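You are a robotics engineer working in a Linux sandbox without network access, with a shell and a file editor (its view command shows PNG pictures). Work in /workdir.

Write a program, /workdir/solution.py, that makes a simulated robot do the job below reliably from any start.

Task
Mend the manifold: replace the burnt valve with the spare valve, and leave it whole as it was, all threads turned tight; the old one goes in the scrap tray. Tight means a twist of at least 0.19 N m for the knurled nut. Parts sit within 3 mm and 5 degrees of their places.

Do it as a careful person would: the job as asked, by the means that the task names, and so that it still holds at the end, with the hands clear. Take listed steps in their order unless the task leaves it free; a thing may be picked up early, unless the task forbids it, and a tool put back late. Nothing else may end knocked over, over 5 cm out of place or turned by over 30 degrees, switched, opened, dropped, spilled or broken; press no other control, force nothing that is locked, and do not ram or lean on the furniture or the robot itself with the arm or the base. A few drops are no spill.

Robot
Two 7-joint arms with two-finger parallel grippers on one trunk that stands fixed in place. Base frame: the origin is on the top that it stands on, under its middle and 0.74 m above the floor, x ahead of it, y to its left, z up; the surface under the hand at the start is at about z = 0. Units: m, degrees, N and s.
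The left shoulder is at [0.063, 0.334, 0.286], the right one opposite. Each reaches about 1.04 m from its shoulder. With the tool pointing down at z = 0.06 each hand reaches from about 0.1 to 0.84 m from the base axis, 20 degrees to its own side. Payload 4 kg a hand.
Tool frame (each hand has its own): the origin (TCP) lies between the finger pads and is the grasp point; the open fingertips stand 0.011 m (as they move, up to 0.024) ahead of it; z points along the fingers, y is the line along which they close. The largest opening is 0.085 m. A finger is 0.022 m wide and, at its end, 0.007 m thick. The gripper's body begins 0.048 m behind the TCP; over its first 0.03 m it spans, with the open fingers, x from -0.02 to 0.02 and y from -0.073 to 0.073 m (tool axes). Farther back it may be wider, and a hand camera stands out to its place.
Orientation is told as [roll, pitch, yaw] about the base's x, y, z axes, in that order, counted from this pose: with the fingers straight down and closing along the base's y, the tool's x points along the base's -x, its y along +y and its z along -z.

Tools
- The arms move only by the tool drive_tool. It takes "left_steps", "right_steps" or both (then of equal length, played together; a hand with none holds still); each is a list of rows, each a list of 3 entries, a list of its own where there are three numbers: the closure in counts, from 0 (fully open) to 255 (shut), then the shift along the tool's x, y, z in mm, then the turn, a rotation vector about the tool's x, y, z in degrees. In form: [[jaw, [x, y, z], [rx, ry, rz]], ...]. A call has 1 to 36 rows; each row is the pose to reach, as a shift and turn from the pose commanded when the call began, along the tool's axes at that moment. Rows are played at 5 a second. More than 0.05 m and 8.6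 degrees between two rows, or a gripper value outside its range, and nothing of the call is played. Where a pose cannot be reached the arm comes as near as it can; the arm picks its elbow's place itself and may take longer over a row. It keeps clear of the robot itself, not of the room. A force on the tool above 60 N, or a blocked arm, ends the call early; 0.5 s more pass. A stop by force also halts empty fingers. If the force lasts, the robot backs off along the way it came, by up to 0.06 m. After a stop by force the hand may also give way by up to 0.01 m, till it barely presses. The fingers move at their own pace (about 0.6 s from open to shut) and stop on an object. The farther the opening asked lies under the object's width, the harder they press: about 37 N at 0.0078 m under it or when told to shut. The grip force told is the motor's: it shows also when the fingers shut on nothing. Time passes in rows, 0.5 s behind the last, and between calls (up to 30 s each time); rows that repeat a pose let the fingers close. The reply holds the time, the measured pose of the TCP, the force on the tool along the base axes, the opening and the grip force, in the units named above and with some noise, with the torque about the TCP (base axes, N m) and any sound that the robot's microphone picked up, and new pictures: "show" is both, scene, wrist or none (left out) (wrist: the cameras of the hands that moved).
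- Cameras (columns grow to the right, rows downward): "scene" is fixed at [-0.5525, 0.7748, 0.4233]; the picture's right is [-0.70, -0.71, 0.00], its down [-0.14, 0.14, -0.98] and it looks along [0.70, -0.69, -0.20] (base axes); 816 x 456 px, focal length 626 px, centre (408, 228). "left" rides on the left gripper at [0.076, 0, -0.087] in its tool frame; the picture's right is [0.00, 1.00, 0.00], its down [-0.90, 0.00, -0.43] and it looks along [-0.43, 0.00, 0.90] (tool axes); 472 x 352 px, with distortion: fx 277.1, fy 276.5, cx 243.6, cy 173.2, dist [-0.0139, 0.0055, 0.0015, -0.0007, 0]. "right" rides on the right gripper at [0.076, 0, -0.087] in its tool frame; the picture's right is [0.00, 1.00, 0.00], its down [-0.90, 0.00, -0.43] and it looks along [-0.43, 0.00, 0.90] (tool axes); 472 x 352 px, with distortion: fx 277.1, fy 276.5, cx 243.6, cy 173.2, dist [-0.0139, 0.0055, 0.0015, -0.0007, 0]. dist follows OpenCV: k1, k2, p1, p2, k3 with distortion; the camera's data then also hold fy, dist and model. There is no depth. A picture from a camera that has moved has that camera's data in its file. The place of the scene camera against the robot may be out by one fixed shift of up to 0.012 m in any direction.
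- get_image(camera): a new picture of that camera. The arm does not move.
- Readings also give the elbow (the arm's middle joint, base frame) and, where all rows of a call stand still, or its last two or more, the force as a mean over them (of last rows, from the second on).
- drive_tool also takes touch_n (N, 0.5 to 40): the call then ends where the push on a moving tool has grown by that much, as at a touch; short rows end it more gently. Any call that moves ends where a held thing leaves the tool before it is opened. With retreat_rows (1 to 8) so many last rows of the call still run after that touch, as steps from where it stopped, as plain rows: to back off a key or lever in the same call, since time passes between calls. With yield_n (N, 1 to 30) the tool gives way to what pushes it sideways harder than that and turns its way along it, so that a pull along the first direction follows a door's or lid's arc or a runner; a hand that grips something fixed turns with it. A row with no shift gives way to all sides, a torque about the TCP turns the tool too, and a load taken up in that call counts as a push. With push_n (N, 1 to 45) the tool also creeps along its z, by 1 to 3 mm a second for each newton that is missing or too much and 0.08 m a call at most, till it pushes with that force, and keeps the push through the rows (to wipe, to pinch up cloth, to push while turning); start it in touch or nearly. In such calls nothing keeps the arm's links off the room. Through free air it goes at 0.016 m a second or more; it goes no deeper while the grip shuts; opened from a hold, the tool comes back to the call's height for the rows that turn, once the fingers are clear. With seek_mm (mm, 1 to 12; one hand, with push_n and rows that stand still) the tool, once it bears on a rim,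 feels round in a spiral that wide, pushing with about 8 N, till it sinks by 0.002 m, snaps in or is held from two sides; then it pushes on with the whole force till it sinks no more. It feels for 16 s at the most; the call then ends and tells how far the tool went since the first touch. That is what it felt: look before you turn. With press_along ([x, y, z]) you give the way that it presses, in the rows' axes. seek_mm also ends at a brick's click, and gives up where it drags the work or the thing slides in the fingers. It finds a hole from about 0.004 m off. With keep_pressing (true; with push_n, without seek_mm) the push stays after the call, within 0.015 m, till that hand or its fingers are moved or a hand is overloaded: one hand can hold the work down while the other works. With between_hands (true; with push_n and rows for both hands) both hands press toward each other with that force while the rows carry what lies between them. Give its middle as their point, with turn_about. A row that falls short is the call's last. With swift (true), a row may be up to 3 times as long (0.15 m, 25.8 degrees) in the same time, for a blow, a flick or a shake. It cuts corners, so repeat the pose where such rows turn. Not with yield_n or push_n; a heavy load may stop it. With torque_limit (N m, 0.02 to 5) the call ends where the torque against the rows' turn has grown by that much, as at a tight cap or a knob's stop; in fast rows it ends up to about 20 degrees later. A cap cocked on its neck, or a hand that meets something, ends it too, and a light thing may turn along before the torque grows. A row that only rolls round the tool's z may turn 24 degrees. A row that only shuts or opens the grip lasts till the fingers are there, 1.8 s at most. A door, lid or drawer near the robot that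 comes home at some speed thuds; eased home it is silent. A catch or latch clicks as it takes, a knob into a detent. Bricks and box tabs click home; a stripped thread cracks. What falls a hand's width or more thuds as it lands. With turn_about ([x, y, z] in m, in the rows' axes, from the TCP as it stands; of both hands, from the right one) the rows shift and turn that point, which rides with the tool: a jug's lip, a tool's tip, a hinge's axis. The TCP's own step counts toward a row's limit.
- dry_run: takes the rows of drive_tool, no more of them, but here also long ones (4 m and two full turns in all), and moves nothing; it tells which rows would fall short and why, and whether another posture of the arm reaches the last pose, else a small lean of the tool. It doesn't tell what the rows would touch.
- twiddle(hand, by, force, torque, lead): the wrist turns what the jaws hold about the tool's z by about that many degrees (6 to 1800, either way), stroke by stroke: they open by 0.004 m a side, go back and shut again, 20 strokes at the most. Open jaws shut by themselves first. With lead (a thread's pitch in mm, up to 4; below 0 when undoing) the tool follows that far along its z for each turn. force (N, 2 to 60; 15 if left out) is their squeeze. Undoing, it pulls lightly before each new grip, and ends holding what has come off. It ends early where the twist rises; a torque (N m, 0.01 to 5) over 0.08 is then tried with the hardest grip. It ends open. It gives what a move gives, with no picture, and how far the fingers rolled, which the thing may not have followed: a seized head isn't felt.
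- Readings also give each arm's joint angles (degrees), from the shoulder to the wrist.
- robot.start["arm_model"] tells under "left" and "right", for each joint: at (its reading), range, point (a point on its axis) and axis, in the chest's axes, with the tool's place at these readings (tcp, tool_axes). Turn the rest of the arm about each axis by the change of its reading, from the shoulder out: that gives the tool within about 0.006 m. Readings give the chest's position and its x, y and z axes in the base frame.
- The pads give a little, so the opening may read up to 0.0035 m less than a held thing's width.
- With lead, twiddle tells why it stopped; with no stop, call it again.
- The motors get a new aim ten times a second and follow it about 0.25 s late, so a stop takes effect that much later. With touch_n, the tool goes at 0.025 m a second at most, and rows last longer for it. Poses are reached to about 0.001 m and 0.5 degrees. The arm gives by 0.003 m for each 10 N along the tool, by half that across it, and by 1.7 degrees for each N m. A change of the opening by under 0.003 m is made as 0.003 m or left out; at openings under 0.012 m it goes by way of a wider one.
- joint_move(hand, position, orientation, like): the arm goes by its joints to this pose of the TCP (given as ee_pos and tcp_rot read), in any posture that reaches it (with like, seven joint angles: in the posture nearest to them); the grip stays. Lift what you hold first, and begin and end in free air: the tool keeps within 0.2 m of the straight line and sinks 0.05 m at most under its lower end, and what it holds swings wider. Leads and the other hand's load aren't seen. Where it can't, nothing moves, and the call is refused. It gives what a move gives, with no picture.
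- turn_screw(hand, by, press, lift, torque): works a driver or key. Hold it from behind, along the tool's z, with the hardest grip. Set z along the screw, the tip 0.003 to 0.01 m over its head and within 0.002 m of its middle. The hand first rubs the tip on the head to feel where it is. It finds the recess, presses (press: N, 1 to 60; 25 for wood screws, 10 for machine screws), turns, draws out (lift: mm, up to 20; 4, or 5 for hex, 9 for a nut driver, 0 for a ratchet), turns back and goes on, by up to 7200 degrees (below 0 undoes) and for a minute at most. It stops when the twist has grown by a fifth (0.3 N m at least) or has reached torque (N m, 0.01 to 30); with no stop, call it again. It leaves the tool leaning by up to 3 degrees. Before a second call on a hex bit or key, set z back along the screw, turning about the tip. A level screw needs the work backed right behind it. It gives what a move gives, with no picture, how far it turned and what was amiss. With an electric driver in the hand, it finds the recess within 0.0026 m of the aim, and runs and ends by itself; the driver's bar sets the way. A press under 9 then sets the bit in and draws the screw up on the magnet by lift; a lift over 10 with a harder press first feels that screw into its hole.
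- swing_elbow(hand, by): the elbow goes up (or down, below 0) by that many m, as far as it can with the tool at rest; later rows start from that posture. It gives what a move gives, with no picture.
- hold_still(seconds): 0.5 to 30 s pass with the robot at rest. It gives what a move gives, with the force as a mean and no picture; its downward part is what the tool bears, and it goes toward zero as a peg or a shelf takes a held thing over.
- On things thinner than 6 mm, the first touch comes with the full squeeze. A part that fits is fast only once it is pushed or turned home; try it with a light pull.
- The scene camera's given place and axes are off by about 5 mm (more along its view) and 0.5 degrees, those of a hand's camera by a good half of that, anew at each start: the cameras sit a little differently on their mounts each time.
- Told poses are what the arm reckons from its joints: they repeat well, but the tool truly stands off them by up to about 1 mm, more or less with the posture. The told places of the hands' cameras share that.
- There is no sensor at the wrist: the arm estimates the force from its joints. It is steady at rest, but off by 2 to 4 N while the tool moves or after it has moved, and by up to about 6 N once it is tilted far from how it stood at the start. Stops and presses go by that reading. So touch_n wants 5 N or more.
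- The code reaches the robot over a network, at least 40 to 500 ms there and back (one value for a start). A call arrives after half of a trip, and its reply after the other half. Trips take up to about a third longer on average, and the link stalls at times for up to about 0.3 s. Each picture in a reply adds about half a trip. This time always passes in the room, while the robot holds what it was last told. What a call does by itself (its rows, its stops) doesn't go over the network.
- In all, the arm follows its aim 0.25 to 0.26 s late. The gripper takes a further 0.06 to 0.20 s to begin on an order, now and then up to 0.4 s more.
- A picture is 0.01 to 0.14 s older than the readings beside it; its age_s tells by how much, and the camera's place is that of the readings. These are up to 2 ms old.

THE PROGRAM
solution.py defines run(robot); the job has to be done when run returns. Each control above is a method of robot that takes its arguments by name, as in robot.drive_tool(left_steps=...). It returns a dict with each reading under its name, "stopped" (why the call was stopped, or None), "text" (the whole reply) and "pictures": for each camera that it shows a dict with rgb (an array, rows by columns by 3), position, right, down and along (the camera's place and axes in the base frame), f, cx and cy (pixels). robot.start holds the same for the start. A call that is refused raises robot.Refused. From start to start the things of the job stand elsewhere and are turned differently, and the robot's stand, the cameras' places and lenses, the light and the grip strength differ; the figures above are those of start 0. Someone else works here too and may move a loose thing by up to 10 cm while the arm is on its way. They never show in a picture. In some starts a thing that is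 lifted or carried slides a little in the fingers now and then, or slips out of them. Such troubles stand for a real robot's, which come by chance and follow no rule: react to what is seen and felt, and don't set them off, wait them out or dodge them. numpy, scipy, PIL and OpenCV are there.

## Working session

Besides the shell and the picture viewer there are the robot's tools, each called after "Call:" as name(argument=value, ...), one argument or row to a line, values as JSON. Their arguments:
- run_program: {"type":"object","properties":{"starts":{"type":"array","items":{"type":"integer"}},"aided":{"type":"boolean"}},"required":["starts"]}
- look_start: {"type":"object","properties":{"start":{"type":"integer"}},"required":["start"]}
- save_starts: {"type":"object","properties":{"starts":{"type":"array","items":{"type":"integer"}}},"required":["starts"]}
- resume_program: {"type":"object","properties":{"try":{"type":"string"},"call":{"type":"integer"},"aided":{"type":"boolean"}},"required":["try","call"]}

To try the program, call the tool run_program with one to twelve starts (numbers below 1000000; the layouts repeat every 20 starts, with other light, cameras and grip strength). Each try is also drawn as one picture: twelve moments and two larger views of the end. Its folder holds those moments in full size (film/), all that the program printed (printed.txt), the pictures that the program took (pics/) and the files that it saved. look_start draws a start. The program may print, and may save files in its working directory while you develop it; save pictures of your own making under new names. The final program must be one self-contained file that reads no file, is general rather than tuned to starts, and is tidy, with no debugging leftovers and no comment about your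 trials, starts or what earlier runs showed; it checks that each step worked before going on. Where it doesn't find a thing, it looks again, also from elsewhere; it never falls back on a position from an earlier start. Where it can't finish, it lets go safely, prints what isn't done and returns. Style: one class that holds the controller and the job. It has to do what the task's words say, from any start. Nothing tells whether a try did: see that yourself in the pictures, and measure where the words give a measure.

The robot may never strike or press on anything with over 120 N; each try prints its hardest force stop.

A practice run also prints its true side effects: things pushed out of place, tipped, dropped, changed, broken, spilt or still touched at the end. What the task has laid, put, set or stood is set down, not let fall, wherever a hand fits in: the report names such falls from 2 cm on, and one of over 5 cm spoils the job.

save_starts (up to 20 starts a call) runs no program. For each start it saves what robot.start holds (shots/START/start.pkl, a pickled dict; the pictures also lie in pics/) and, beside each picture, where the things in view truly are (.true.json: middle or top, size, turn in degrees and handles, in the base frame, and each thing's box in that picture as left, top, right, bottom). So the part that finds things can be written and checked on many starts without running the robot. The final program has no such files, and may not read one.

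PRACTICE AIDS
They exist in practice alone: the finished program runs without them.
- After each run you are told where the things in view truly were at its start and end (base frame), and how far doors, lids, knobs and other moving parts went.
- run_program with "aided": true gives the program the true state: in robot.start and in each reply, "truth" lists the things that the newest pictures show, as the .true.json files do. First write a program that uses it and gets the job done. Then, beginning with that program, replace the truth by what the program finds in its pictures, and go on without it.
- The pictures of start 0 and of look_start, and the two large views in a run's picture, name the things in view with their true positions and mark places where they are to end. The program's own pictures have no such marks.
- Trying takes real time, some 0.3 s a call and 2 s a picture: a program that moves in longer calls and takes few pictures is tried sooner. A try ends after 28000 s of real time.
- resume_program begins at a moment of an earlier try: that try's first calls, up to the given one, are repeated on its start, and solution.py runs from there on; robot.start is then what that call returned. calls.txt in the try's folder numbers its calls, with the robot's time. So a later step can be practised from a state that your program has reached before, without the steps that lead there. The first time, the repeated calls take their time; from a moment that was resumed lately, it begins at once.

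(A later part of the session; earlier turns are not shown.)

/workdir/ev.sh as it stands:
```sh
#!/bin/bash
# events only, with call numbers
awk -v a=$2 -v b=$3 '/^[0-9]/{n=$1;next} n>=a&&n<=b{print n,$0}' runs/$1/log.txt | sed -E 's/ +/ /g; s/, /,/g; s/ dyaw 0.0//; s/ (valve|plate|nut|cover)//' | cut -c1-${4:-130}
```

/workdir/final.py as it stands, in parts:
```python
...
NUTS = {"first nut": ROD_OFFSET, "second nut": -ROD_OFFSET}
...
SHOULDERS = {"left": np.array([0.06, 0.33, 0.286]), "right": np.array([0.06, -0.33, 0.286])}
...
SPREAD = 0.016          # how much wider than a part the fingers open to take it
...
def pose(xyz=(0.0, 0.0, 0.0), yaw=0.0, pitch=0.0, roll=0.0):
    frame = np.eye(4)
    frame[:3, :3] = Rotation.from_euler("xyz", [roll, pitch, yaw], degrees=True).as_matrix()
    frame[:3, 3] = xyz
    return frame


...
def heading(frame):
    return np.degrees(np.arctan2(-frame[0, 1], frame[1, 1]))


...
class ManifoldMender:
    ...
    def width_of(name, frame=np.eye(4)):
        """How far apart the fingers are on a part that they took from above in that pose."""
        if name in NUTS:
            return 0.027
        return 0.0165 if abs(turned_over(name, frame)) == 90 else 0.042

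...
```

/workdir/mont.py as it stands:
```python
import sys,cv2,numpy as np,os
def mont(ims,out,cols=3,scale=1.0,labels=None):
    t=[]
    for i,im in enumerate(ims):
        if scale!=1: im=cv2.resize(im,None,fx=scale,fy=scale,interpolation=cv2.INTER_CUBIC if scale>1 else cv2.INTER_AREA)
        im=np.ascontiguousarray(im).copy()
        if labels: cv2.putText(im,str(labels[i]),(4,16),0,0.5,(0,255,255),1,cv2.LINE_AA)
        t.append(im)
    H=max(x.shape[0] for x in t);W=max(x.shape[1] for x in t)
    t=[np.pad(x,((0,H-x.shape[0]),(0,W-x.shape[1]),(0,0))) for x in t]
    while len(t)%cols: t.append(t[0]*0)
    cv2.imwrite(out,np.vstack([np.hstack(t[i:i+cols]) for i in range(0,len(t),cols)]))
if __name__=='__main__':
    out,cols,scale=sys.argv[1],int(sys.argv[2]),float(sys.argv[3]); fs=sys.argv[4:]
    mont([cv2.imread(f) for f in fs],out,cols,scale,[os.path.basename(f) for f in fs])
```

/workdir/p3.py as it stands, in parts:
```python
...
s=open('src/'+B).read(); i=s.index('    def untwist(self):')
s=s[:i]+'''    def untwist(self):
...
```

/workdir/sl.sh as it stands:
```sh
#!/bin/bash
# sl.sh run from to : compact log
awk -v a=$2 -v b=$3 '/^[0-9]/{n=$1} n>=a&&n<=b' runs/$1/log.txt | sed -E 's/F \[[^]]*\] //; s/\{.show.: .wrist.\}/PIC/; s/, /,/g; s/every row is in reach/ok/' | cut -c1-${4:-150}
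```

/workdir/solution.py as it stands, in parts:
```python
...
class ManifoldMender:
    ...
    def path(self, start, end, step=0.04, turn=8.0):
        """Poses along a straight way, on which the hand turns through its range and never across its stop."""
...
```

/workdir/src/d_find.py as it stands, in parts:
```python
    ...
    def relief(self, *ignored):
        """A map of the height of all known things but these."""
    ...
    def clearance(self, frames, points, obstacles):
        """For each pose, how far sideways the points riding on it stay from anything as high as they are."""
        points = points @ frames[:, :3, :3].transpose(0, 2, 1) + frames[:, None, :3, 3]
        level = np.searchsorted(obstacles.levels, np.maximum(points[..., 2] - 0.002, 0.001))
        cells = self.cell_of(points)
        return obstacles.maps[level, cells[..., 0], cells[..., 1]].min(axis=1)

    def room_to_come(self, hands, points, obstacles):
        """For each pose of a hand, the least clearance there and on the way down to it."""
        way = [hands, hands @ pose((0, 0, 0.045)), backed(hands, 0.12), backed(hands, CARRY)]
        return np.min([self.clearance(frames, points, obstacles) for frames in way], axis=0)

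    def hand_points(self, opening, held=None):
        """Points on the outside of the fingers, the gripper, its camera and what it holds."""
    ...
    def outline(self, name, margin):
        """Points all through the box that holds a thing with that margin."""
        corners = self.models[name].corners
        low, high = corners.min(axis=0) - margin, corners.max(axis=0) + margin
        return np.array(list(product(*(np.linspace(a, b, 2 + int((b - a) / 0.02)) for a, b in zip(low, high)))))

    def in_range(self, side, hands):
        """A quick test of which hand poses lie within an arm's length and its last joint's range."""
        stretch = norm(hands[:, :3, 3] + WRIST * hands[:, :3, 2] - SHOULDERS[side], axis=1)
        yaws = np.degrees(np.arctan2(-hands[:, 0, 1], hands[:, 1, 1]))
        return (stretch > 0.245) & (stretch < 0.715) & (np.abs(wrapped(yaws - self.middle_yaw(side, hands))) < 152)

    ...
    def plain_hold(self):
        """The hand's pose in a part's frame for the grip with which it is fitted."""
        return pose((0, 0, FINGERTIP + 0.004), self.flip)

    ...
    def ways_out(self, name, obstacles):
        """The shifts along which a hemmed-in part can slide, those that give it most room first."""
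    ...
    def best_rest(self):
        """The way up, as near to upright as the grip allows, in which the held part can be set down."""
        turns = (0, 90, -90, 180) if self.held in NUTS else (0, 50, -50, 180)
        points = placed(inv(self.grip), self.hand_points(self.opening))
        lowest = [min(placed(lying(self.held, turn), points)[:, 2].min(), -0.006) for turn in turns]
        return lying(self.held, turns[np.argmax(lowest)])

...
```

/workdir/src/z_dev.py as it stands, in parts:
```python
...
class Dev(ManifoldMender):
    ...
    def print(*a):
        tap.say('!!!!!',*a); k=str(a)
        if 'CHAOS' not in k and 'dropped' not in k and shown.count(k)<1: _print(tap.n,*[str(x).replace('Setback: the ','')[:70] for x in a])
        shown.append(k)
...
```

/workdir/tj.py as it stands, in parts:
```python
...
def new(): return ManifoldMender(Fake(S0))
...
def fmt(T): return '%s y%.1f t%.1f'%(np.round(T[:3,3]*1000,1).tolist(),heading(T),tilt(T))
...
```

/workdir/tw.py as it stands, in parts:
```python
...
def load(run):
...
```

```bash
cd /workdir && for r in runs/029_*; do echo $r; grep -h CHAOS $r/log.txt | cut -c7-140; done
```

```text
runs/029_start124
CHAOS burnt valve [0.0, -2.0, 133.0] -> [([-10.0, 0.0, 54.0], 0, 0)]
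CHAOS feed plate [2.0, -2.0, 152.0] -> [([6.0, 1.0, 71.0], 0, 0)]
CHAOS grey valve [1.0, 1.0, 138.0] -> [([-10.0, 0.0, 37.0], 0, 0), ([-11.0, 0.0, 126.0], -3, 15)]
runs/029_start126
CHAOS end cover [5.0, 1.0, 154.0] -> [([19.0, 78.0, 8.0], -10, 180)]
CHAOS spare valve [-2.0, -3.0, 143.0] -> [([-39.0, -177.0, 9.0], 18, 180)]
runs/029_start129
CHAOS burnt valve [-1.0, -2.0, 147.0] -> [([-27.0, -18.0, 54.0], -86, 0)]
CHAOS spare valve [1.0, -1.0, 139.0] -> [([-10.0, 0.0, 54.0], -1, 0)]
CHAOS feed plate [-3.0, 0.0, 148.0] -> [([10.0, 85.0, 18.0], -45, 14)]
runs/029_start141
CHAOS second nut [-30.0, 1.0, 139.0] -> [([-175.0, -127.0, 9.0], -135, 0), ([-30.0, 2.0, 128.0], 14, 28)]
CHAOS grey valve [-2.0, 2.0, 152.0] -> [([-11.0, -0.0, 37.0], 1, 0), ([13.0, 93.0, 9.0], -26, 180)]
CHAOS spare valve [3.0, 1.0, 131.0] -> [([-11.0, -0.0, 54.0], 1, 0)]
CHAOS feed plate [-1.0, -2.0, 138.0] -> [([6.0, -1.0, 71.0], 0, 0)]
CHAOS end cover [-0.0, -2.0, 141.0] -> [([-1.0, -0.0, 104.0], 1, 0)]
CHAOS first nut [30.0, -1.0, 148.0] -> [([150.0, -69.0, 9.0], 122, 0), ([-1222.0, -126.0, -726.0], 173, 90)]
runs/029_start142
CHAOS end cover [-0.0, -4.0, 135.0] -> [([49.0, -120.0, 8.0], 5, 0)]
CHAOS grey valve [-1.0, -1.0, 134.0] -> [([-11.0, 1.0, 37.0], 0, 0), ([-11.0, 1.0, 88.0], 0, 0)]
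CHAOS first nut [30.0, 1.0, 131.0] -> [([124.0, -39.0, 14.0], 117, 90), ([-11.0, 150.0, 9.0], 136, 0)]
CHAOS second nut [-29.0, 1.0, 152.0] -> [([28.0, 1.0, 120.0], 58, 0), ([-128.0, 140.0, 14.0], 103, 90)]
runs/029_start143
CHAOS first nut [27.0, -0.0, 134.0] -> [([28.0, 0.0, 126.0], -116, 0), ([-28.0, 0.0, 120.0], 0, 0)]
CHAOS feed plate [-1.0, -2.0, 132.0] -> [([6.0, -1.0, 71.0], 0, 0)]
CHAOS burnt valve [2.0, -0.0, 144.0] -> [([-10.0, 0.0, 54.0], 0, 0)]
CHAOS spare valve [1.0, 3.0, 149.0] -> [([-8.0, 135.0, 9.0], -18, 0)]
CHAOS grey valve [-1.0, -1.0, 134.0] -> [([-10.0, 0.0, 37.0], 0, 0), ([-10.0, 0.0, 88.0], 0, 0)]
CHAOS end cover [-2.0, -1.0, 143.0] -> [([2.0, -9.0, 125.0], 17, 15)]
runs/029_start147
CHAOS end cover [-2.0, -0.0, 155.0] -> [([-2.0, 9.0, 125.0], 16, 15)]
CHAOS grey valve [-1.0, 2.0, 131.0] -> [([-11.0, -0.0, 37.0], -1, 0), ([-11.0, -1.0, 88.0], -1, 0)]
CHAOS feed plate [0.0, 2.0, 153.0] -> [([3.0, 11.0, 127.0], 17, 15)]
CHAOS spare valve [2.0, 3.0, 131.0] -> [([-15.0, 97.0, 17.0], -51, 161)]
runs/029_start157
CHAOS second nut [-28.0, -0.0, 144.0] -> [([-195.0, -108.0, 9.0], 76, 0), ([-28.0, 0.0, 126.0], -118, 0)]
CHAOS grey valve [0.0, -1.0, 143.0] -> [([-11.0, 0.0, 37.0], 0, 0), ([-11.0, 0.0, 88.0], 0, 0)]
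CHAOS feed plate [5.0, -4.0, 148.0] -> [([23.0, -95.0, 17.0], -36, 28)]
```

```bash
cd /workdir && ./sl.sh 029_start126 286 300 190 | head -30; echo; ./ev.sh 029_start147 0 999 150 | grep -v "^[0-9]* GRIP" | uniq | tail -48
```

```text
286 drive l 1 583.7 [0.241,-0.277,0.0258] [0.1,-0.1,119.1] o 0.0423 q [64,62,-21,60,21,61,-24]   
287 drive l 11 586.5 [0.241,-0.2777,0.1792] [0.1,-0.3,119.1] o 0.0423 q [65,53,-23,50,18,80,-21]   
288 drive l 1 587.3 [0.2414,-0.2777,0.179] [0.1,-0.2,119.1] o 0.0423 q [65,53,-23,50,18,80,-21] PIC  
   GRIP spare valve [-20.2,0.0,-7.5] y-179.7 t179.8 n1 e1.00 c0.91 ERR [-0.7,-0.5,1.0] dyaw 179.4 ttilt 180
289 drive l 11 590.3 [0.3299,0.0997,0.3599] [0.1,-0.1,90.3] o 0.0423 q [14,8,-30,90,4,84,45]   
290 joint l 0 597.1 [0.3598,-0.0001,0.36] [0.5,88.0,90.6] o 0.0423 q [19,27,20,133,-94,96,158]   
291 drive l 1 597.9 [0.3599,-0.0001,0.3598] [0.4,88.0,90.5] o 0.0423 q [19,27,20,133,-94,96,158] PIC  
   GRIP spare valve [-20.5,0.0,-8.5] y-179.8 t179.9 n1 e0.98 c0.94 ERR [-0.0,-0.1,0.2] dyaw 154.1 ttilt 92
292 joint r 0 608.8 [0.3597,-0.2162,0.393] [-170.3,88.1,99.8] o 0.0536 q [-25,29,11,122,-62,112,156]   
293 drive r 4 610.1 [0.3606,-0.0764,0.3979] [-171.5,88.1,98.8] o 0.0576 q [-14,24,-4,130,-81,95,154]   
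294 drive r 9 612.5 [0.3602,-0.0365,0.3991] [-170.3,88.1,99.9] o 0.0576 q [-9,24,-7,131,-87,90,154] {'touch_n': 12}  
295 drive r 1 614.1 [0.3602,-0.0367,0.3991] [-170.5,88.1,99.7] o 0.042 q [-9,24,-7,131,-87,90,154]   
296 drive l 1 615.1 [0.3599,-0.0001,0.3599] [0.0,88.0,90.1] o 0.0576 q [19,27,20,133,-94,96,158]   
297 drive l 7 617.1 [0.3592,0.1803,0.3663] [-0.4,88.0,89.7] o 0.0576 q [-24,28,5,126,-64,102,157]   
298 joint l 0 622.1 [0.3798,0.2191,0.3603] [0.1,0.1,89.8] o 0.0576 q [16,4,-2,93,0,84,71]   
299 joint r 0 628.6 [0.3296,-0.0995,0.3592] [0.0,0.1,-90.0] o 0.042 q [38,6,-3,91,0,83,49]   
!!!!! Setback: there is no room to set the spare valve down.
!!!!! Setback: there is no room to set the spare valve down.
!!!!! Setback: there is no room to set the spare valve down.
!!!!! Setback: there is no room to set the spare valve down.
!!!!! Setback: there is no room to set the spare valve down.
!!!!! Setback: there is no room to set the spare valve down.
!!!!! Setback: there is no room to set the spare valve down.
===== withdraw None
!!!!! Setback: there is no room to set the spare valve down.
!!!!! Setback: there is no room to set the spare valve down.
!!!!! Setback: there is no room to set the spare valve down.
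!!!!! Setback: there is no room to set the spare valve down.
!!!!! Setback: there is no room to set the spare valve down.
!!!!! Setback: there is no room to set the spare valve down.

186 ===== take_off feed
188 RODS feed [0.0,0.1,-0.1] y-0.2 t0.0 n22 e0.92 c0.84 ERR [-0.6,0.2,-0.6] dyaw 0.6 ttilt 0
193 SPOT feed [124.0,62.0,0.0] y90.8 t0.0
196 !!!!! CHAOS feed [0.0,2.0,153.0] -> [([3.0,11.0,127.0],17,15)]
196 !!!!! Setback: dropped.
199 RODS feed [-0.1,7.6,55.3] y16.1 t15.8 n26 e1.00 c0.95 ERR [-0.2,0.6,-0.5] dyaw -1.0 ttilt 15
200 GRASP feed left [0.0,0.0,26.5] y-0.0 t0.0
202 LOC feed [231.9,-49.9,117.3] y107.0 t15.8 e1.00 c0.99 ERR [-0.4,0.8,-0.5] dyaw -1.0 ttilt 15
204 LOC feed [232.1,-50.0,117.3] y107.0 t15.8 e1.00 c0.99 ERR [-0.1,0.7,-0.5] dyaw -1.0 ttilt 15
210 SPOT feed [140.0,14.0,0.0] y90.8 t0.0
218 LOC feed [139.3,13.7,0.0] y91.1 t0.0 e1.00 c0.99 ERR [-0.8,0.7,-0.5] dyaw 1.1 ttilt 0
219 ===== scrap burnt
221 RODS burnt [-0.2,0.2,0.4] y-0.2 t0.0 n28 e0.90 c0.83 ERR [-0.6,0.4,-0.1] dyaw 0.6 ttilt 0
228 LOC scrap tray [267.8,201.2,0.0] y90.9 t0.0 e0.96 c1.00 ERR [-2.2,1.2,-0.0] dyaw 0.9 ttilt 0
231 LOC scrap tray [268.2,201.0,0.0] y90.9 t0.0 e0.96 c1.00 ERR [-1.8,1.0,-0.0] dyaw 0.9 ttilt 0
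232 LOC scrap tray [268.1,201.0,0.0] y90.9 t0.0 e0.96 c1.00 ERR [-1.9,1.0,-0.0] dyaw 0.9 ttilt 0
243 LOC burnt [269.4,211.9,4.0] y90.9 t0.0 e0.98 c0.90 ERR [-0.4,0.4,-0.5] dyaw 0.9 ttilt 0
244 LOC scrap tray [269.7,200.3,0.0] y90.8 t0.0 e0.98 c0.99 ERR [-0.3,0.3,-0.0] dyaw 0.8 ttilt 0
244 ===== put_on spare
245 GRASP spare left [0.0,0.0,26.5] y-0.0 t0.0
248 LOC spare [132.7,-216.3,0.0] y-156.9 t0.0 e0.99 c0.97 ERR [-0.6,0.8,-0.5] dyaw 1.1 ttilt 0
250 LOC spare [132.4,-216.1,0.0] y-156.9 t0.0 e1.00 c0.99 ERR [-0.9,1.0,-0.5] dyaw 1.1 ttilt 0
259 !!!!! CHAOS spare [2.0,3.0,131.0] -> [([-15.0,97.0,17.0],-51,161)]
259 !!!!! Setback: dropped.
264 RODS spare none n32 e0.88 c0.46 
265 LOC spare [151.6,-62.8,27.3] y-138.2 t160.6 e0.96 c0.99 ERR [-0.6,-1.0,1.4] dyaw -178.2 ttilt 161
266 GRASP spare left [-20.0,0.0,-8.8] y-180.0 t180.0
268 LOC spare [151.5,-61.1,27.3] y-138.0 t160.6 e0.97 c0.97 ERR [-0.7,0.7,1.4] dyaw -178.0 ttilt 161
270 LOC spare [151.5,-61.4,27.3] y-138.1 t160.6 e0.97 c1.00 ERR [-0.7,0.4,1.4] dyaw -178.1 ttilt 161
302 !!!!! Setback: there is no room to set the spare down.
317 !!!!! Setback: there is no room to set the spare down.
332 !!!!! Setback: there is no room to set the spare down.
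347 !!!!! Setback: there is no room to set the spare down.
362 !!!!! Setback: there is no room to set the spare down.
377 !!!!! Setback: there is no room to set the spare down.
392 !!!!! Setback: there is no room to set the spare down.
407 !!!!! Setback: there is no room to set the spare down.
407 ===== withdraw None
422 !!!!! Setback: there is no room to set the spare down.
437 !!!!! Setback: there is no room to set the spare down.
452 !!!!! Setback: there is no room to set the spare down.
467 !!!!! Setback: there is no room to set the spare down.
482 !!!!! Setback: there is no room to set the spare down.
497 !!!!! Setback: there is no room to set the spare down.
512 !!!!! Setback: there is no room to set the spare down.
527 !!!!! Setback: there is no room to set the spare down.
542 !!!!! Setback: there is no room to set the spare down.
545 !!!!! Not done: fitting the spare,fitting the feed plate,fitting the grey valve,fitting the end cover,screwing on the first nut,screwing on the se
```

```bash
cd /workdir && ls runs/029_start126 runs/029_start126/pics | head -50; grep -n PIC <(./sl.sh 029_start126 0 40) | cut -c1-60 | head -12; python3 -c "
import pickle
L=pickle.load(open('runs/029_start126/calls.pkl','rb'))
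print(len(L)); print(L[0][2].keys()); print([ (i,list(l[2]['pictures'])) for i,l in enumerate(L[:60]) if isinstance(l[2],dict) and l[2]['pictures']])"
```

```text
runs/029_start126:
calls.pkl
calls.txt
film
film.png
ground.png
log.txt
pics
printed.txt
solution.py

runs/029_start126/pics:
000_left.json
000_left.png
000_right.json
000_right.png
000_scene.json
000_scene.png
006_right.json
006_right.png
008_left.json
008_left.png
012_left.json
012_left.png
017_left.json
017_left.png
023_left.json
023_left.png
030_left.json
030_left.png
032_left.json
032_left.png
035_left.json
035_left.png
038_left.json
038_left.png
041_left.json
041_left.png
044_left.json
044_left.png
069_left.json
069_left.png
075_left.json
075_left.png
080_left.json
080_left.png
102_left.json
102_left.png
106_left.json
106_left.png
7:5 drive r 1 17.0 [0.2801,-0.5997,0.3605] [0.0,0.1,90.0] o 
11:6 drive l 1 19.3 [0.3798,0.2198,0.3596] [0.0,-0.3,89.8] o
17:9 drive l 1 26.0 [0.2807,0.0597,0.3611] [0.1,0.3,90.0] o 
24:13 drive l 1 33.9 [0.2798,-0.1196,0.3598] [-0.3,0.1,90.1]
32:18 drive l 1 40.5 [0.4595,-0.1001,0.3598] [0.1,0.0,149.8]
40:23 drive l 1 53.3 [0.2432,-0.106,0.2288] [-0.3,-0.4,-22.3
42:25 drive l 1 55.1 [0.2428,-0.1058,0.1542] [-0.3,-0.4,-22.
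44:27 drive l 1 58.9 [0.2428,-0.1062,0.1533] [-0.1,-0.1,67.3
47:30 drive l 1 63.5 [0.2417,-0.1059,0.1554] [-0.4,0.1,157.6
49:32 drive l 1 67.3 [0.2419,-0.1056,0.1552] [0.0,0.2,-112.6
51:34 drive l 1 71.1 [0.2418,-0.1059,0.2304] [-0.1,0.2,157.7
303
dict_keys(['stopped', 'text', 'time_s', 'left_ee_pos', 'left_tcp_rot', 'left_contact_force', 'left_torque', 'left_opening', 'left_grip_force', 'left_joint angles', 'left_elbow', 'right_ee_pos', 'right_tcp_rot', 'right_contact_force', 'right_torque', 'right_opening', 'right_grip_force', 'right_joint angles', 'right_elbow', 'chest position', 'chest axes', 'truth', 'pictures', 'arm_model'])
[(0, ['scene', 'right', 'left']), (5, ['right']), (6, ['left']), (9, ['left']), (13, ['left']), (18, ['left']), (23, ['left']), (25, ['left']), (27, ['left']), (30, ['left']), (32, ['left']), (34, ['left']), (50, ['left']), (54, ['left']), (59, ['left'])]
```

```bash
cd /workdir && cat > rp.py <<'EOF'
"""replay a run's own program on its logged replies; save the controller's state at every mishap"""
import sys,pickle,glob,os,json,copy,io
import numpy as np
from PIL import Image
def load(run):
    L=pickle.load(open(f'/workdir/runs/{run}/calls.pkl','rb'))
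    fs=sorted(glob.glob(f'/workdir/runs/{run}/pics/*.png'),key=lambda f:int(os.path.basename(f).split('_')[0]))
    q={c:[f for f in fs if f.endswith(c+'.png')] for c in('left','right','scene')}
    for name,k,r in L:
        if isinstance(r,dict):
            for c,p in r['pictures'].items():
                p['file']=q[c].pop(0); p['rgb']=np.array(Image.open(p['file']).convert('RGB'))
    return L
class End(BaseException): pass
class Replay:
    class Refused(Exception): pass
    def __init__(s,L): s.L=L; s.i=0; s.start=L[0][2]
    def __getattr__(s,name):
        def call(**k):
            s.i+=1
            if s.i>=len(s.L): raise End
            n,kk,r=s.L[s.i]
            if n!=name: print('DIVERGED',s.i,n,name); raise End
            if isinstance(r,str): raise s.Refused(r)
            return r
        return call
if __name__=='__main__':
    run=sys.argv[1]; L=load(run); out=f'/workdir/states/{run}'; os.makedirs(out,exist_ok=True); os.chdir(out)
    G={'__name__':'sol'}; exec(open(f'/workdir/runs/{run}/solution.py').read(),G)
    R=Replay(L); D=G['Dev']
    def save(s,tag):
        d={k:v for k,v in vars(s).items() if k not in('robot','models','cells','fits','rng')}
        f=f'{R.i}_{tag}.pkl'
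        if not os.path.exists(f): pickle.dump(d,open(f,'wb'))
    for m in ('plan_spot','plan_grasp','plan_drag','search','see_on_rods','still_there'):
        def wrap(m=m,f=getattr(D,m)):
            def g(s,*a): save(s,m); return f(s,*a)
            return g
        setattr(D,m,wrap())
    G['_print']=lambda *a:None
    try: G['run'](R)
    except End: pass
    print(run,'replayed to',R.i,'of',len(L))
EOF
nproc; for s in 124 126 129 141 142 143 147 157; do OMP_NUM_THREADS=1 python3 rp.py 029_start$s & done; wait; ls states/029_start126 | sort -n | tail -5; du -sh states
```

```text
2
029_start157 replayed to 188 of 189
029_start129 replayed to 383 of 384
029_start126 replayed to 302 of 303
029_start142 replayed to 579 of 580
Still running in the background as job /tmp/bash_jobs.1000/1cb43ac7e0ea (pid 9639).
```

```bash
cd /workdir && cat /tmp/bash_jobs.1000/1cb43ac7e0ea/stdout; ps aux | grep rp.py | head
```

```text
2
029_start157 replayed to 188 of 189
029_start129 replayed to 383 of 384
029_start126 replayed to 302 of 303
029_start142 replayed to 579 of 580
029_start147 replayed to 545 of 546
029_start124 replayed to 594 of 595
agent     9883  0.0  0.0   4320  2656 ?        S    11:26   0:00 grep rp.py
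```

```bash
cd /workdir && cat >> tj.py <<'EOF'
def state(run,f,robot=None):
    v=new(); vars(v).update(pickle.load(open(f'states/{run}/{f}.pkl','rb'))); return v
EOF
ls states/029_start126 | sort -n | tail -3; ls states/029_start147 | sort -n | sed -n '/^2[6-9]/p'; cat > t5.py <<'EOF'
exec(open('tj.py').read())
import inspect
for run,f in (('029_start126','299_plan_spot'),):
    self=state(run,f)
    print(self.side,fmt(self.grip),self.opening,fmt(self.best_rest()))
    name, foot, rest = self.held, self.places["foot"], self.best_rest()
    obstacles = self.obstacles(name)
    places = self.cells[::4, ::4][self.ground[::4, ::4]]
    places = places[norm(places - foot[:3, 3], axis=1) < 0.7]
    choices = np.arange(-180, 180, 30) if name in NUTS else np.arange(-120, 121, 30)
    turns = np.repeat(choices, len(places))
    spots = np.repeat([pose(yaw=heading(foot) + turn) for turn in choices], len(places), axis=0)
    spots[:, :3, 3] = np.tile(places, (len(choices), 1))
    hands, later = spots @ rest @ inv(self.grip), spots @ self.plain_hold()
    print(fmt(hands[0]))
    stretch = norm(spots[:, :2, 3] - SHOULDERS["left"][:2], axis=1)
    room = self.clearance(spots, self.outline(name, 0.02) * (1, 1, 0), obstacles)
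    a=self.in_range(self.side, hands); b=self.in_range("left", later); c=(stretch > 0.27) & (stretch < 0.67); d=room>0.008
    print(len(a),a.sum(),b.sum(),c.sum(),d.sum(),(a&b&c&d).sum())
    u=a&b&c&d
    points = self.hand_points(self.opening + SPREAD)
    print([(self.room_to_come(fr[u], points, obstacles)>0.008).sum() for fr in (hands,later)])
    print({k:fmt(v) for k,v in self.places.items()})
    cv2.imwrite('v/g.png',np.uint8(self.ground)*120+np.uint8(np.clip(self.relief(name)*4000,0,135)))
EOF
python3 t5.py
```

```text
280_still_there.pkl
282_still_there.pkl
299_plan_spot.pkl
27_plan_grasp.pkl
262_search.pkl
262_see_on_rods.pkl
265_plan_grasp.pkl
267_still_there.pkl
269_still_there.pkl
287_plan_spot.pkl
right [20.0, -0.1, -26.8] y0.1 t0.1 0.042 [0.0, 0.0, 0.0] y-0.0 t0.0
[-85.1, -631.7, 26.8] y-30.7 t0.1
29187 15102 12082 11394 7961 5
[np.int64(1), np.int64(1)]
{'scrap tray': '[270.6, 148.3, 0.0] y89.4 t0.0', 'spare valve': '[359.9, -9.3, 380.0] y-89.9 t91.9', 'foot': '[240.1, -101.3, 0.0] y89.4 t0.0', 'lower valve': '[240.1, -101.3, 28.0] y89.4 t0.0', 'burnt valve': '[272.7, 156.6, 4.0] y89.3 t0.0', 'feed plate': '[332.1, 317.7, 0.0] y89.5 t0.0', 'grey valve': '[139.6, -2.4, 0.0] y89.5 t0.0', 'end cover': '[348.6, -178.2, 0.0] y89.6 t0.0', 'first nut': '[92.0, -145.5, 0.0] y-0.0 t0.0', 'second nut': '[347.4, -274.2, 0.0] y-0.0 t0.0'}
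```

View /workdir/v/g.png

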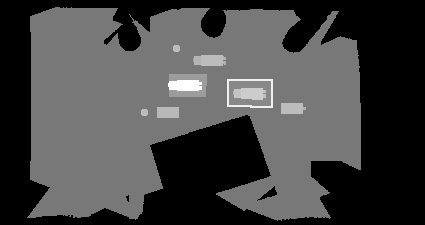

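```bash
cd /workdir && ./sl.sh 029_start147 270 290 170 | head -30; echo; ./ev.sh 029_start124 278 330 150 | head -24
```

```text
270 drive l 1 644.2 [0.1436,-0.0908,0.0757] [18.5,-4.9,40.4] o 0.0585 q [77,45,1,88,-5,66,66] PIC  
   LOC spare valve [151.5,-61.4,27.3] y-138.1 t160.6 e0.97 c1.00 ERR [-0.7,0.4,1.4] dyaw -178.1 ttilt 161
271 drive l 1 647.0 [0.1404,-0.0855,0.0572] [18.5,-4.9,40.4] o 0.0585 q [77,46,1,90,-5,63,66]   
272 drive l 5 648.6 [0.137,-0.0776,0.0327] [18.6,-4.9,40.4] o 0.0585 q [76,48,1,92,-5,59,66] {'touch_n': 12}  
273 drive l 1 650.3 [0.1369,-0.0779,0.0329] [18.5,-4.9,40.4] o 0.0424 q [76,48,0,92,-5,59,66]   
274 drive l 11 653.1 [0.1582,-0.1201,0.1802] [18.5,-4.9,40.4] o 0.0424 q [75,41,1,74,-4,84,65]   
275 drive l 1 653.9 [0.1578,-0.1199,0.1795] [18.5,-4.9,40.4] o 0.0424 q [76,41,1,74,-4,84,65] PIC  
   GRIP spare valve [21.7,0.6,-8.6] y-180.0 t179.7 n1 e0.98 c0.99 ERR [-0.6,0.8,0.5] dyaw -177.9 ttilt 161
276 drive l 9 656.6 [0.3304,0.1019,0.3576] [0.1,0.2,90.0] o 0.0424 q [55,5,17,92,-2,83,52]   
277 drive l 1 657.4 [0.3296,0.0991,0.3598] [0.1,0.2,89.9] o 0.0424 q [55,6,17,91,-2,84,52]   
278 joint l 0 664.0 [0.3598,-0.0002,0.3604] [2.5,87.7,92.5] o 0.0424 q [19,26,20,133,-93,96,158]   
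279 drive l 1 664.8 [0.3599,-0.0002,0.3601] [3.0,87.7,92.9] o 0.0424 q [19,26,20,133,-93,96,158] PIC  
   GRIP spare valve [20.9,0.4,-8.4] y-180.0 t179.8 n1 e0.99 c0.98 ERR [-0.6,1.3,0.1] dyaw -156.3 ttilt 92
280 joint r 0 676.0 [0.3582,-0.2135,0.3104] [-172.0,87.8,97.9] o 0.0853 q [-36,41,-4,124,-58,98,166]   
281 drive r 4 677.5 [0.3596,-0.073,0.3173] [-172.5,87.6,97.3] o 0.058 q [-20,40,-14,134,-80,85,171]   
282 drive r 8 679.6 [0.3594,-0.033,0.3185] [-172.6,87.7,97.0] o 0.058 q [-15,40,-16,134,-87,82,172] {'touch_n': 12}  
283 drive r 1 681.4 [0.3597,-0.0331,0.3185] [174.6,87.8,84.2] o 0.0421 q [-15,39,-16,134,-87,82,172]   
284 drive l 1 682.4 [0.3599,-0.0002,0.3601] [6.5,88.2,96.4] o 0.0577 q [19,27,20,133,-94,96,158]   
285 drive l 6 684.2 [0.3596,0.1798,0.3667] [3.0,88.0,93.0] o 0.0577 q [-23,28,7,125,-64,104,158]   
286 joint l 0 689.7 [0.3803,0.2191,0.3598] [0.1,-0.1,90.0] o 0.0577 q [16,4,-2,93,0,84,71]   
287 joint r 0 696.8 [0.3299,-0.1003,0.3593] [-0.2,0.0,-89.8] o 0.0421 q [38,6,-2,90,0,84,50]   
288 dry right right hand would fall short: row 7,8,9,10,11,12,13 (row 7: the arm would meet the other arm; short by 0.048 m and 30.0 degrees; no clear posture reaches the
289 dry right right hand would fall short: row 6,7,8,9,10,11,12 (row 6: the arm would meet the other arm; short by 0.047 m and 25.0 degrees; no clear posture reaches the 
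290 dry right right hand would fall short: row 7,8,9,10,11,12,13 (row 7: the arm would meet the other arm; short by 0.039 m and 26.0 degrees; no clear posture reaches the

279 LOC grey none
281 RODS grey [0.3,-2.3,40.8] y-5.1 t14.0 n20 e0.94 c0.97 ERR [0.8,-0.2,0.0] dyaw -2.1 ttilt 15
282 GRASP grey left [0.0,0.0,26.5] y-0.0 t0.0
284 LOC grey none
286 RODS grey [0.3,-2.3,40.9] y-5.0 t13.9 n20 e0.94 c0.98 ERR [0.8,-0.2,0.2] dyaw -2.1 ttilt 15
287 GRASP grey left [0.0,0.0,26.5] y-0.0 t0.0
289 LOC grey none
291 RODS grey [0.2,-2.4,40.9] y-5.2 t14.2 n20 e0.96 c0.97 ERR [0.9,-0.3,0.1] dyaw -2.2 ttilt 15
291 !!!!! Setback: the grey does not lie still.
294 RODS grey [0.1,-2.3,40.9] y-5.1 t14.0 n20 e0.95 c0.97 ERR [0.9,-0.3,0.2] dyaw -2.1 ttilt 15
295 GRASP grey left [0.0,0.0,26.5] y-0.0 t0.0
297 LOC grey none
299 RODS grey [0.5,-2.6,40.8] y-5.2 t14.1 n20 e0.94 c0.97 ERR [1.1,0.0,-0.0] dyaw -2.2 ttilt 15
300 GRASP grey left [0.0,0.0,26.5] y-0.0 t0.0
302 LOC grey none
304 RODS grey [0.3,-2.5,40.9] y-5.1 t14.2 n20 e0.95 c0.97 ERR [1.0,-0.2,0.1] dyaw -2.2 ttilt 15
305 GRASP grey left [0.0,0.0,26.5] y-0.0 t0.0
307 LOC grey none
309 RODS grey [0.2,-2.4,40.9] y-5.1 t14.0 n20 e0.94 c0.97 ERR [0.9,-0.3,0.1] dyaw -2.1 ttilt 15
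310 GRASP grey left [0.0,0.0,26.5] y-0.0 t0.0
312 LOC grey none
314 RODS grey [0.2,-2.4,40.8] y-5.1 t14.1 n20 e0.94 c0.98 ERR [0.9,-0.2,0.0] dyaw -2.2 ttilt 15
315 GRASP grey left [0.0,0.0,26.5] y-0.0 t0.0
317 LOC grey none
```

```bash
cd /workdir && ./ev.sh 029_start129 290 383 150 | uniq | head -40; echo; ./ev.sh 029_start157 160 190 150 | uniq | head -14
```

```text
290 SPOT feed [348.0,110.0,0.0] y89.9 t0.0
294 GRIP feed [19.2,0.8,-19.9] y-0.0 t0.5 n1 e1.00 c0.95 ERR [-1.3,-3.2,6.2] dyaw -0.0 ttilt 0
299 LOC feed [347.9,111.5,0.0] y90.1 t0.0 e1.00 c0.97 ERR [-1.1,-2.5,-0.5] dyaw 0.1 ttilt 0
303 !!!!! Setback: the hand did not get where it was sent.
308 !!!!! Setback: the hand did not get where it was sent.
313 !!!!! Setback: the hand did not get where it was sent.
318 !!!!! Setback: the hand did not get where it was sent.
323 !!!!! Setback: the hand did not get where it was sent.
328 !!!!! Setback: the hand did not get where it was sent.
333 !!!!! Setback: the hand did not get where it was sent.
338 !!!!! Setback: the hand did not get where it was sent.
338 ===== withdraw None
343 !!!!! Setback: the hand did not get where it was sent.
348 !!!!! Setback: the hand did not get where it was sent.
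353 !!!!! Setback: the hand did not get where it was sent.
358 !!!!! Setback: the hand did not get where it was sent.
363 !!!!! Setback: the hand did not get where it was sent.
368 !!!!! Setback: the hand did not get where it was sent.
373 !!!!! Setback: the hand did not get where it was sent.
378 !!!!! Setback: the hand did not get where it was sent.
383 !!!!! Setback: the hand did not get where it was sent.
383 !!!!! Not done: fitting the feed,fitting the grey valve,fitting the end cover,screwing on the first nut,screwing on the second nut.

162 GRIP feed [0.4,-0.6,-26.6] y-0.4 t0.1 n1 e1.00 c0.99 ERR [0.8,0.1,0.0] dyaw -0.1 ttilt 0
163 SPOT feed [252.0,-114.0,0.0] y150.0 t0.0
166 !!!!! CHAOS feed [5.0,-4.0,148.0] -> [([23.0,-95.0,17.0],-36,28)]
166 !!!!! Setback: dropped.
171 RODS feed none n26 e0.49 c0.11 
172 LOC feed [335.4,65.9,9.2] y54.2 t27.9 e0.99 c0.98 ERR [0.6,0.1,-0.3] dyaw 0.2 ttilt 28
172 !!!!! Setback: the feed lies where no hand can get at it.
174 LOC feed [335.4,65.9,9.2] y54.2 t27.9 e1.00 c0.97 ERR [0.6,0.1,-0.3] dyaw 0.2 ttilt 28
174 !!!!! Setback: the feed lies where no hand can get at it.
176 LOC feed [335.4,66.0,9.1] y54.2 t27.8 e0.99 c0.97 ERR [0.6,0.1,-0.3] dyaw 0.2 ttilt 28
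176 !!!!! Setback: the feed lies where no hand can get at it.
178 LOC feed [335.4,65.9,9.2] y54.2 t27.9 e1.00 c0.97 ERR [0.6,0.1,-0.3] dyaw 0.2 ttilt 28
178 !!!!! Setback: the feed lies where no hand can get at it.
180 LOC feed [335.3,65.9,9.2] y54.2 t27.8 e1.00 c0.97 ERR [0.6,0.1,-0.2] dyaw 0.2 ttilt 28
```

```bash
cd /workdir && ./sl.sh 029_start129 296 310 200 | head -24; grep -E "^(288|289|290|295|301) " runs/029_start147/log.txt | cut -c1-100; grep -E "^(144|288) " runs/029_start147/calls.txt | cut -c1-300; ls states/029_start157 | sort -n | tail -22 | head -8;  ./ev.sh 029_start129 255 290 150 | head -20
```

```text
296 drive r 7 649.2 [0.3488,0.0919,0.0263] [0.3,0.2,90.0] o 0.0418 q [63,47,13,92,-14,42,-134] {'touch_n': 6} stopped in row 7 (right hand): the force on the tool changed by as much as was asked; the 
297 drive r 1 650.4 [0.3488,0.092,0.0263] [0.3,0.3,90.0] o 0.0536 q [63,47,13,92,-14,42,-134]   
298 drive r 3 651.6 [0.3493,0.092,0.0764] [0.3,0.2,90.0] o 0.0536 q [64,42,14,91,-13,49,-135]   
299 drive r 1 652.4 [0.3494,0.0921,0.0759] [0.3,0.3,90.0] o 0.0536 q [64,42,14,91,-13,49,-135] PIC  
   LOC feed plate [347.9,111.5,0.0] y90.1 t0.0 e1.00 c0.97 ERR [-1.1,-2.5,-0.5] dyaw 0.1 ttilt 0
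300 drive r 4 655.0 [0.3491,0.0923,0.1354] [0.2,0.2,90.0] o 0.0536 q [65,37,16,88,-12,57,-136]   
301 drive r 2 655.8 [0.3491,0.0924,0.135] [0.3,0.3,90.0] o 0.0536 q [65,38,16,88,-12,57,-136]   
302 drive r 2 656.5 [0.3491,0.0924,0.135] [0.3,0.3,90.0] o 0.0536 q [65,38,16,88,-12,57,-136]   
303 drive r 2 657.4 [0.3491,0.0924,0.1351] [0.3,0.2,90.0] o 0.0536 q [65,38,16,88,-12,57,-136]   
!!!!! Setback: the hand did not get where it was sent.
304 drive r 1 658.4 [0.3491,0.0924,0.135] [0.3,0.3,90.0] o 0.0657 q [65,38,16,88,-12,57,-136]   
305 drive r 2 659.1 [0.3491,0.0924,0.135] [0.3,0.3,90.0] o 0.0657 q [65,38,16,88,-12,57,-136]   
306 drive r 2 660.0 [0.3491,0.0924,0.135] [0.3,0.3,90.0] o 0.0657 q [65,38,16,88,-12,57,-136]   
307 drive r 2 660.8 [0.3491,0.0924,0.135] [0.3,0.2,90.0] o 0.0657 q [65,38,16,88,-12,57,-136]   
308 drive r 2 661.5 [0.3491,0.0924,0.135] [0.3,0.3,90.0] o 0.0657 q [65,38,16,88,-12,57,-136]   
!!!!! Setback: the hand did not get where it was sent.
309 drive r 1 662.7 [0.3491,0.0924,0.135] [0.3,0.3,90.0] o 0.0784 q [65,38,16,88,-12,57,-136]   
310 drive r 2 663.5 [0.3491,0.0924,0.135] [0.3,0.3,90.0] o 0.0784 q [65,38,16,88,-12,57,-136]   
288 dry right right hand would fall short: row 7, 8, 9, 10, 11, 12, 13 (row 7: the arm would meet th
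289 dry right right hand would fall short: row 6, 7, 8, 9, 10, 11, 12 (row 6: the arm would meet the
290 dry right right hand would fall short: row 7, 8, 9, 10, 11, 12, 13 (row 7: the arm would meet th
295 dry right right hand would fall short: row 3, 4, 5, 6, 7, 8, 9 (row 3: the arm would meet the ot
301 dry right right hand would fall short: row 3, 4, 5, 6, 7, 8, 9 (row 3: the arm would meet the ot
144 462.2 s drive_tool
288 698.1 s dry_run
139_see_on_rods.pkl
146_plan_spot.pkl
154_still_there.pkl
156_see_on_rods.pkl
162_plan_spot.pkl
169_search.pkl
169_see_on_rods.pkl
172_plan_drag.pkl
257 GRIP feed [-21.3,0.8,-19.4] y0.3 t0.8 n27 e0.76 c0.84 ERR [-0.9,-2.8,6.0] dyaw 0.4 ttilt 180
262 LOC feed none
264 LOC feed [347.8,62.9,17.7] y-90.6 t180.0 e0.85 c0.94 ERR [-0.1,-2.1,0.2] dyaw -179.6 ttilt 180
269 GRASP feed left [20.0,0.0,-8.8] y-180.0 t180.0
271 LOC feed [348.4,64.9,17.7] y-90.7 t180.0 e1.00 c0.94 ERR [0.5,-0.1,0.2] dyaw -179.7 ttilt 180
273 LOC feed [348.4,65.0,17.7] y-90.7 t180.0 e0.93 c0.94 ERR [0.4,-0.0,0.2] dyaw -179.7 ttilt 180
278 GRIP feed [-20.3,-0.5,-8.6] y179.9 t179.8 n1 e1.00 c0.99 ERR [0.2,0.3,0.7] dyaw 180.0 ttilt 180
281 GRIP feed [-21.2,-0.7,-8.8] y179.8 t179.8 n1 e0.99 c0.88 ERR [0.6,0.2,0.8] dyaw -171.3 ttilt 92
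290 SPOT feed [348.0,110.0,0.0] y89.9 t0.0
```

```bash
cd /workdir && cat > t5.py <<'EOF'
exec(open('tj.py').read())
self=state('029_start157','172_plan_drag'); name='feed plate'
print({k:fmt(v) for k,v in self.places.items()})
obstacles=self.obstacles(name)
print([s.round(3).tolist() for s in self.ways_out(name,obstacles)])
frame=self.places[name]
points = self.hand_points(self.width_of(name, frame) + SPREAD)
for side,holds in self.holds(name):
    hands=frame@holds
    print(side,self.in_range(side,hands).astype(int),(self.room_to_come(hands,points,obstacles)*1000).round())
g=np.uint8(self.ground)*120+np.uint8(np.clip(self.relief()*4000,0,135))
cv2.imwrite('v/g.png',cv2.resize(g[30:190,110:330],None,fx=3,fy=3,interpolation=0))
EOF
python3 t5.py; ./ev.sh 029_start141 86 140 150 | uniq | head -20; ./ev.sh 029_start142 440 500 150 | uniq | head -20
```

```text
{'scrap tray': '[268.5, 293.3, 0.0] y89.8 t0.0', 'spare valve': '[145.1, -161.0, 0.0] y164.5 t0.0', 'foot': '[240.3, 49.8, 0.0] y90.0 t0.0', 'lower valve': '[240.3, 49.8, 28.0] y90.0 t0.0', 'burnt valve': '[240.3, 49.8, 45.0] y90.0 t0.0', 'feed plate': '[335.4, 65.9, 9.2] y54.2 t27.9', 'grey valve': '[363.9, 13.6, 0.0] y90.2 t0.0', 'end cover': '[123.3, 62.6, 0.0] y90.1 t0.0', 'first nut': '[348.1, -144.8, 0.0] y-0.0 t0.0', 'second nut': '[363.8, 127.4, 0.0] y-0.0 t0.0'}
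[]
left [0 0 0 0 0 0 0 1 0 1 0 1 1 0 1 0 1 0] [ 0.  0.  0. 18.  0.  0.  0.  0.  4.  0.  0.  0.  0.  8.  0. 20.  0.  0.]
right [0 1 0 1 0 1 0 1 0 1 0 1 0 1 0 1 0 1] [ 0.  0.  0. 18.  0.  0.  0.  0.  4.  0.  0.  0.  0.  8.  0. 20.  0.  0.]
left [0 1 1 1 0 1 1 0 1 1 1 0 1 1 1 1 1 1 1 1 1 1 1 1 1 1 1 1 1 1] [ 0.  0.  0.  0.  0.  0.  0.  8.  0. 20.  0.  0. 11.  0. 21.  0.  0.  0.
  0. 12.  0. 24.  0.  0. 12.  0. 16.  0.  0.  0.]
right [0 1 0 1 0 1 0 1 0 1 0 1 0 1 0 1 0 1 0 1 0 1 0 1 0 1 0 1 0 1] [ 0.  0.  0.  0.  0.  0.  0.  8.  0. 20.  0.  0. 11.  0. 21.  0.  0.  0.
  0. 12.  0. 24.  0.  0. 12.  0. 16.  0.  0.  0.]
87 LOC second none
90 LOC second none
95 LOC second [224.9,-75.6,128.9] y-0.0 t180.0 e0.76 c0.96 ERR [-12.1,4.4,-7.6] ttilt 28
95 GRASP second left none
95 !!!!! Setback: the second lies where no hand can get at it.
99 RODS second none n2 e0.42 c1.00 
100 LOC second none
101 LOC second none
104 LOC second none
107 LOC second none
110 LOC second none
115 LOC second [140.3,-41.6,13.4] y-129.4 t90.0 e0.74 c1.00 ERR [-102.1,31.8,-114.6] ttilt 28
116 GRASP second left [-13.1,0.0,11.8] y180.0 t90.0
118 LOC second none
119 LOC second none
120 LOC second none
123 LOC second none
126 LOC second none
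130 LOC second none
136 LOC second none
444 GRIP second [0.2,-0.4,-26.6] y0.0 t1.1 n1 e0.88 c1.00 ERR [1.1,-0.2,-0.3] ttilt 1
447 GRIP second [-0.2,0.3,-26.4] y-0.0 t0.1 n1 e0.94 c1.00 ERR [0.7,-1.3,-0.5] ttilt 2
453 !!!!! CHAOS second [-29.0,1.0,152.0] -> [([28.0,1.0,120.0],58,0),([-128.0,140.0,14.0],103,90)]
453 !!!!! Setback: dropped.
456 RODS second none n3 e0.20 c0.00 
457 LOC second [100.4,-272.0,13.4] y-75.1 t90.0 e0.91 c0.96 ERR [1.6,-1.2,-0.6] ttilt 90
457 GRASP second left none
457 !!!!! Setback: the second lies where no hand can get at it.
459 LOC second [99.3,-272.4,13.4] y-73.8 t90.0 e0.85 c1.00 ERR [0.6,-1.5,-0.6] ttilt 90
460 LOC second [105.8,-269.9,13.4] y-113.2 t90.0 e0.94 c0.77 ERR [1.4,1.3,-0.6] ttilt 90
463 LOC second none
466 LOC second none
469 LOC second none
473 LOC second [97.1,-276.0,13.4] y-66.6 t90.0 e0.83 c0.80 ERR [-0.5,-4.8,-0.6] ttilt 90
473 GRASP second left none
473 !!!!! Setback: the second lies where no hand can get at it.
475 LOC second [100.9,-274.4,13.4] y-67.9 t90.0 e0.82 c0.80 ERR [3.1,-3.3,-0.6] ttilt 90
476 LOC second [105.2,-269.5,13.4] y-109.8 t90.0 e1.00 c0.77 ERR [1.3,1.5,-0.6] ttilt 90
479 LOC second none
482 LOC second none
```

View /workdir/v/g.png

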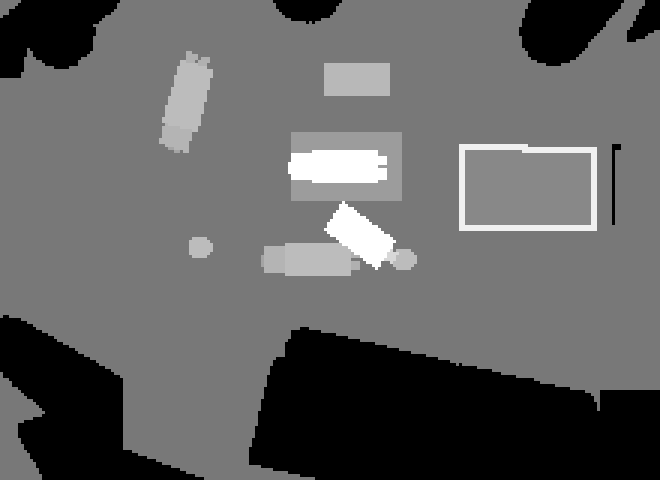

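```bash
cd /workdir && ls states/029_start142 | sort -n | sed -n '/^45/p'; cat > t5.py <<'EOF'
exec(open('tj.py').read())
self=state('029_start142','457_plan_drag'); name='second nut'
obstacles=self.obstacles(name)
print([s.round(3).tolist() for s in self.ways_out(name,obstacles)])
frame=self.places[name]
points = self.hand_points(self.width_of(name, frame) + SPREAD)
for side,holds in self.holds(name):
    hands=frame@holds
    print(side,self.in_range(side,hands).astype(int),(self.room_to_come(hands,points,obstacles)*1000).round())
g=np.uint8(self.ground)*120+np.uint8(np.clip(self.relief()*4000,0,135))
a=cv2.resize(g[10:130,100:260],None,fx=3,fy=3,interpolation=0)
from rp import load
L=load('029_start142'); b=L[457][2]['pictures']['left']['rgb'][...,::-1]
cv2.imwrite('v/g.png',np.hstack([cv2.cvtColor(a,cv2.COLOR_GRAY2BGR)[:352],b]))
EOF
python3 t5.py;  ./ev.sh 029_start143 405 520 150 | uniq | head -24
```

```text
454_search.pkl
454_see_on_rods.pkl
457_plan_drag.pkl
457_plan_grasp.pkl
458_search.pkl
[[0.0, 0.08, 0.0], [0.0, 0.12, 0.0], [-0.06, 0.104, 0.0], [0.104, -0.06, 0.0], [-0.04, 0.069, 0.0], [0.043, 0.025, 0.0], [0.025, 0.043, 0.0], [0.04, 0.069, 0.0], [0.0, 0.05, 0.0], [0.05, 0.0, 0.0], [0.069, -0.04, 0.0], [-0.025, 0.043, 0.0], [0.08, 0.0, 0.0], [-0.069, 0.04, 0.0], [-0.104, 0.06, 0.0], [0.06, -0.104, 0.0], [0.043, -0.025, 0.0], [0.12, 0.0, 0.0], [-0.043, 0.025, 0.0], [0.06, 0.104, 0.0], [0.04, -0.069, 0.0], [0.069, 0.04, 0.0], [0.025, -0.043, 0.0]]
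left [0 0] [0. 0.]
left [0 1 0 1 0 1] [0. 0. 0. 0. 0. 0.]
right [0 0 0 0 0 0] [0. 0. 0. 0. 0. 0.]
left [0 1 0 0 0 1 0 0 0 1] [0. 0. 0. 0. 0. 0. 0. 0. 0. 0.]
right [0 0 0 0 0 0 0 0 0 0] [0. 0. 0. 0. 0. 0. 0. 0. 0. 0.]
405 LOC end none
408 LOC end none
413 LOC end none
413 !!!!! Setback: the end was not found.
416 RODS end none n14 e0.48 c0.83 
417 LOC end none
418 LOC end none
423 LOC end none
426 LOC end none
429 LOC end [231.3,-102.8,122.5] y-157.3 t93.9 e0.92 c1.00 ERR [40.8,-54.9,-3.1] dyaw 95.7 ttilt 15
430 GRASP end left [0.0,23.5,8.5] y-0.0 t90.0
432 LOC end none
433 LOC end none
434 LOC end none
437 LOC end none
440 LOC end none
443 LOC end [231.2,-102.0,120.6] y-157.9 t93.7 e0.92 c1.00 ERR [40.6,-54.1,-5.0] dyaw 95.1 ttilt 15
444 GRASP end left [0.0,23.5,8.5] y-0.0 t90.0
446 LOC end none
447 LOC end none
448 LOC end none
451 LOC end none
454 LOC end none
457 LOC end [231.4,-102.0,121.8] y-155.9 t94.0 e0.88 c1.00 ERR [40.9,-54.1,-3.8] dyaw 97.1 ttilt 15
```

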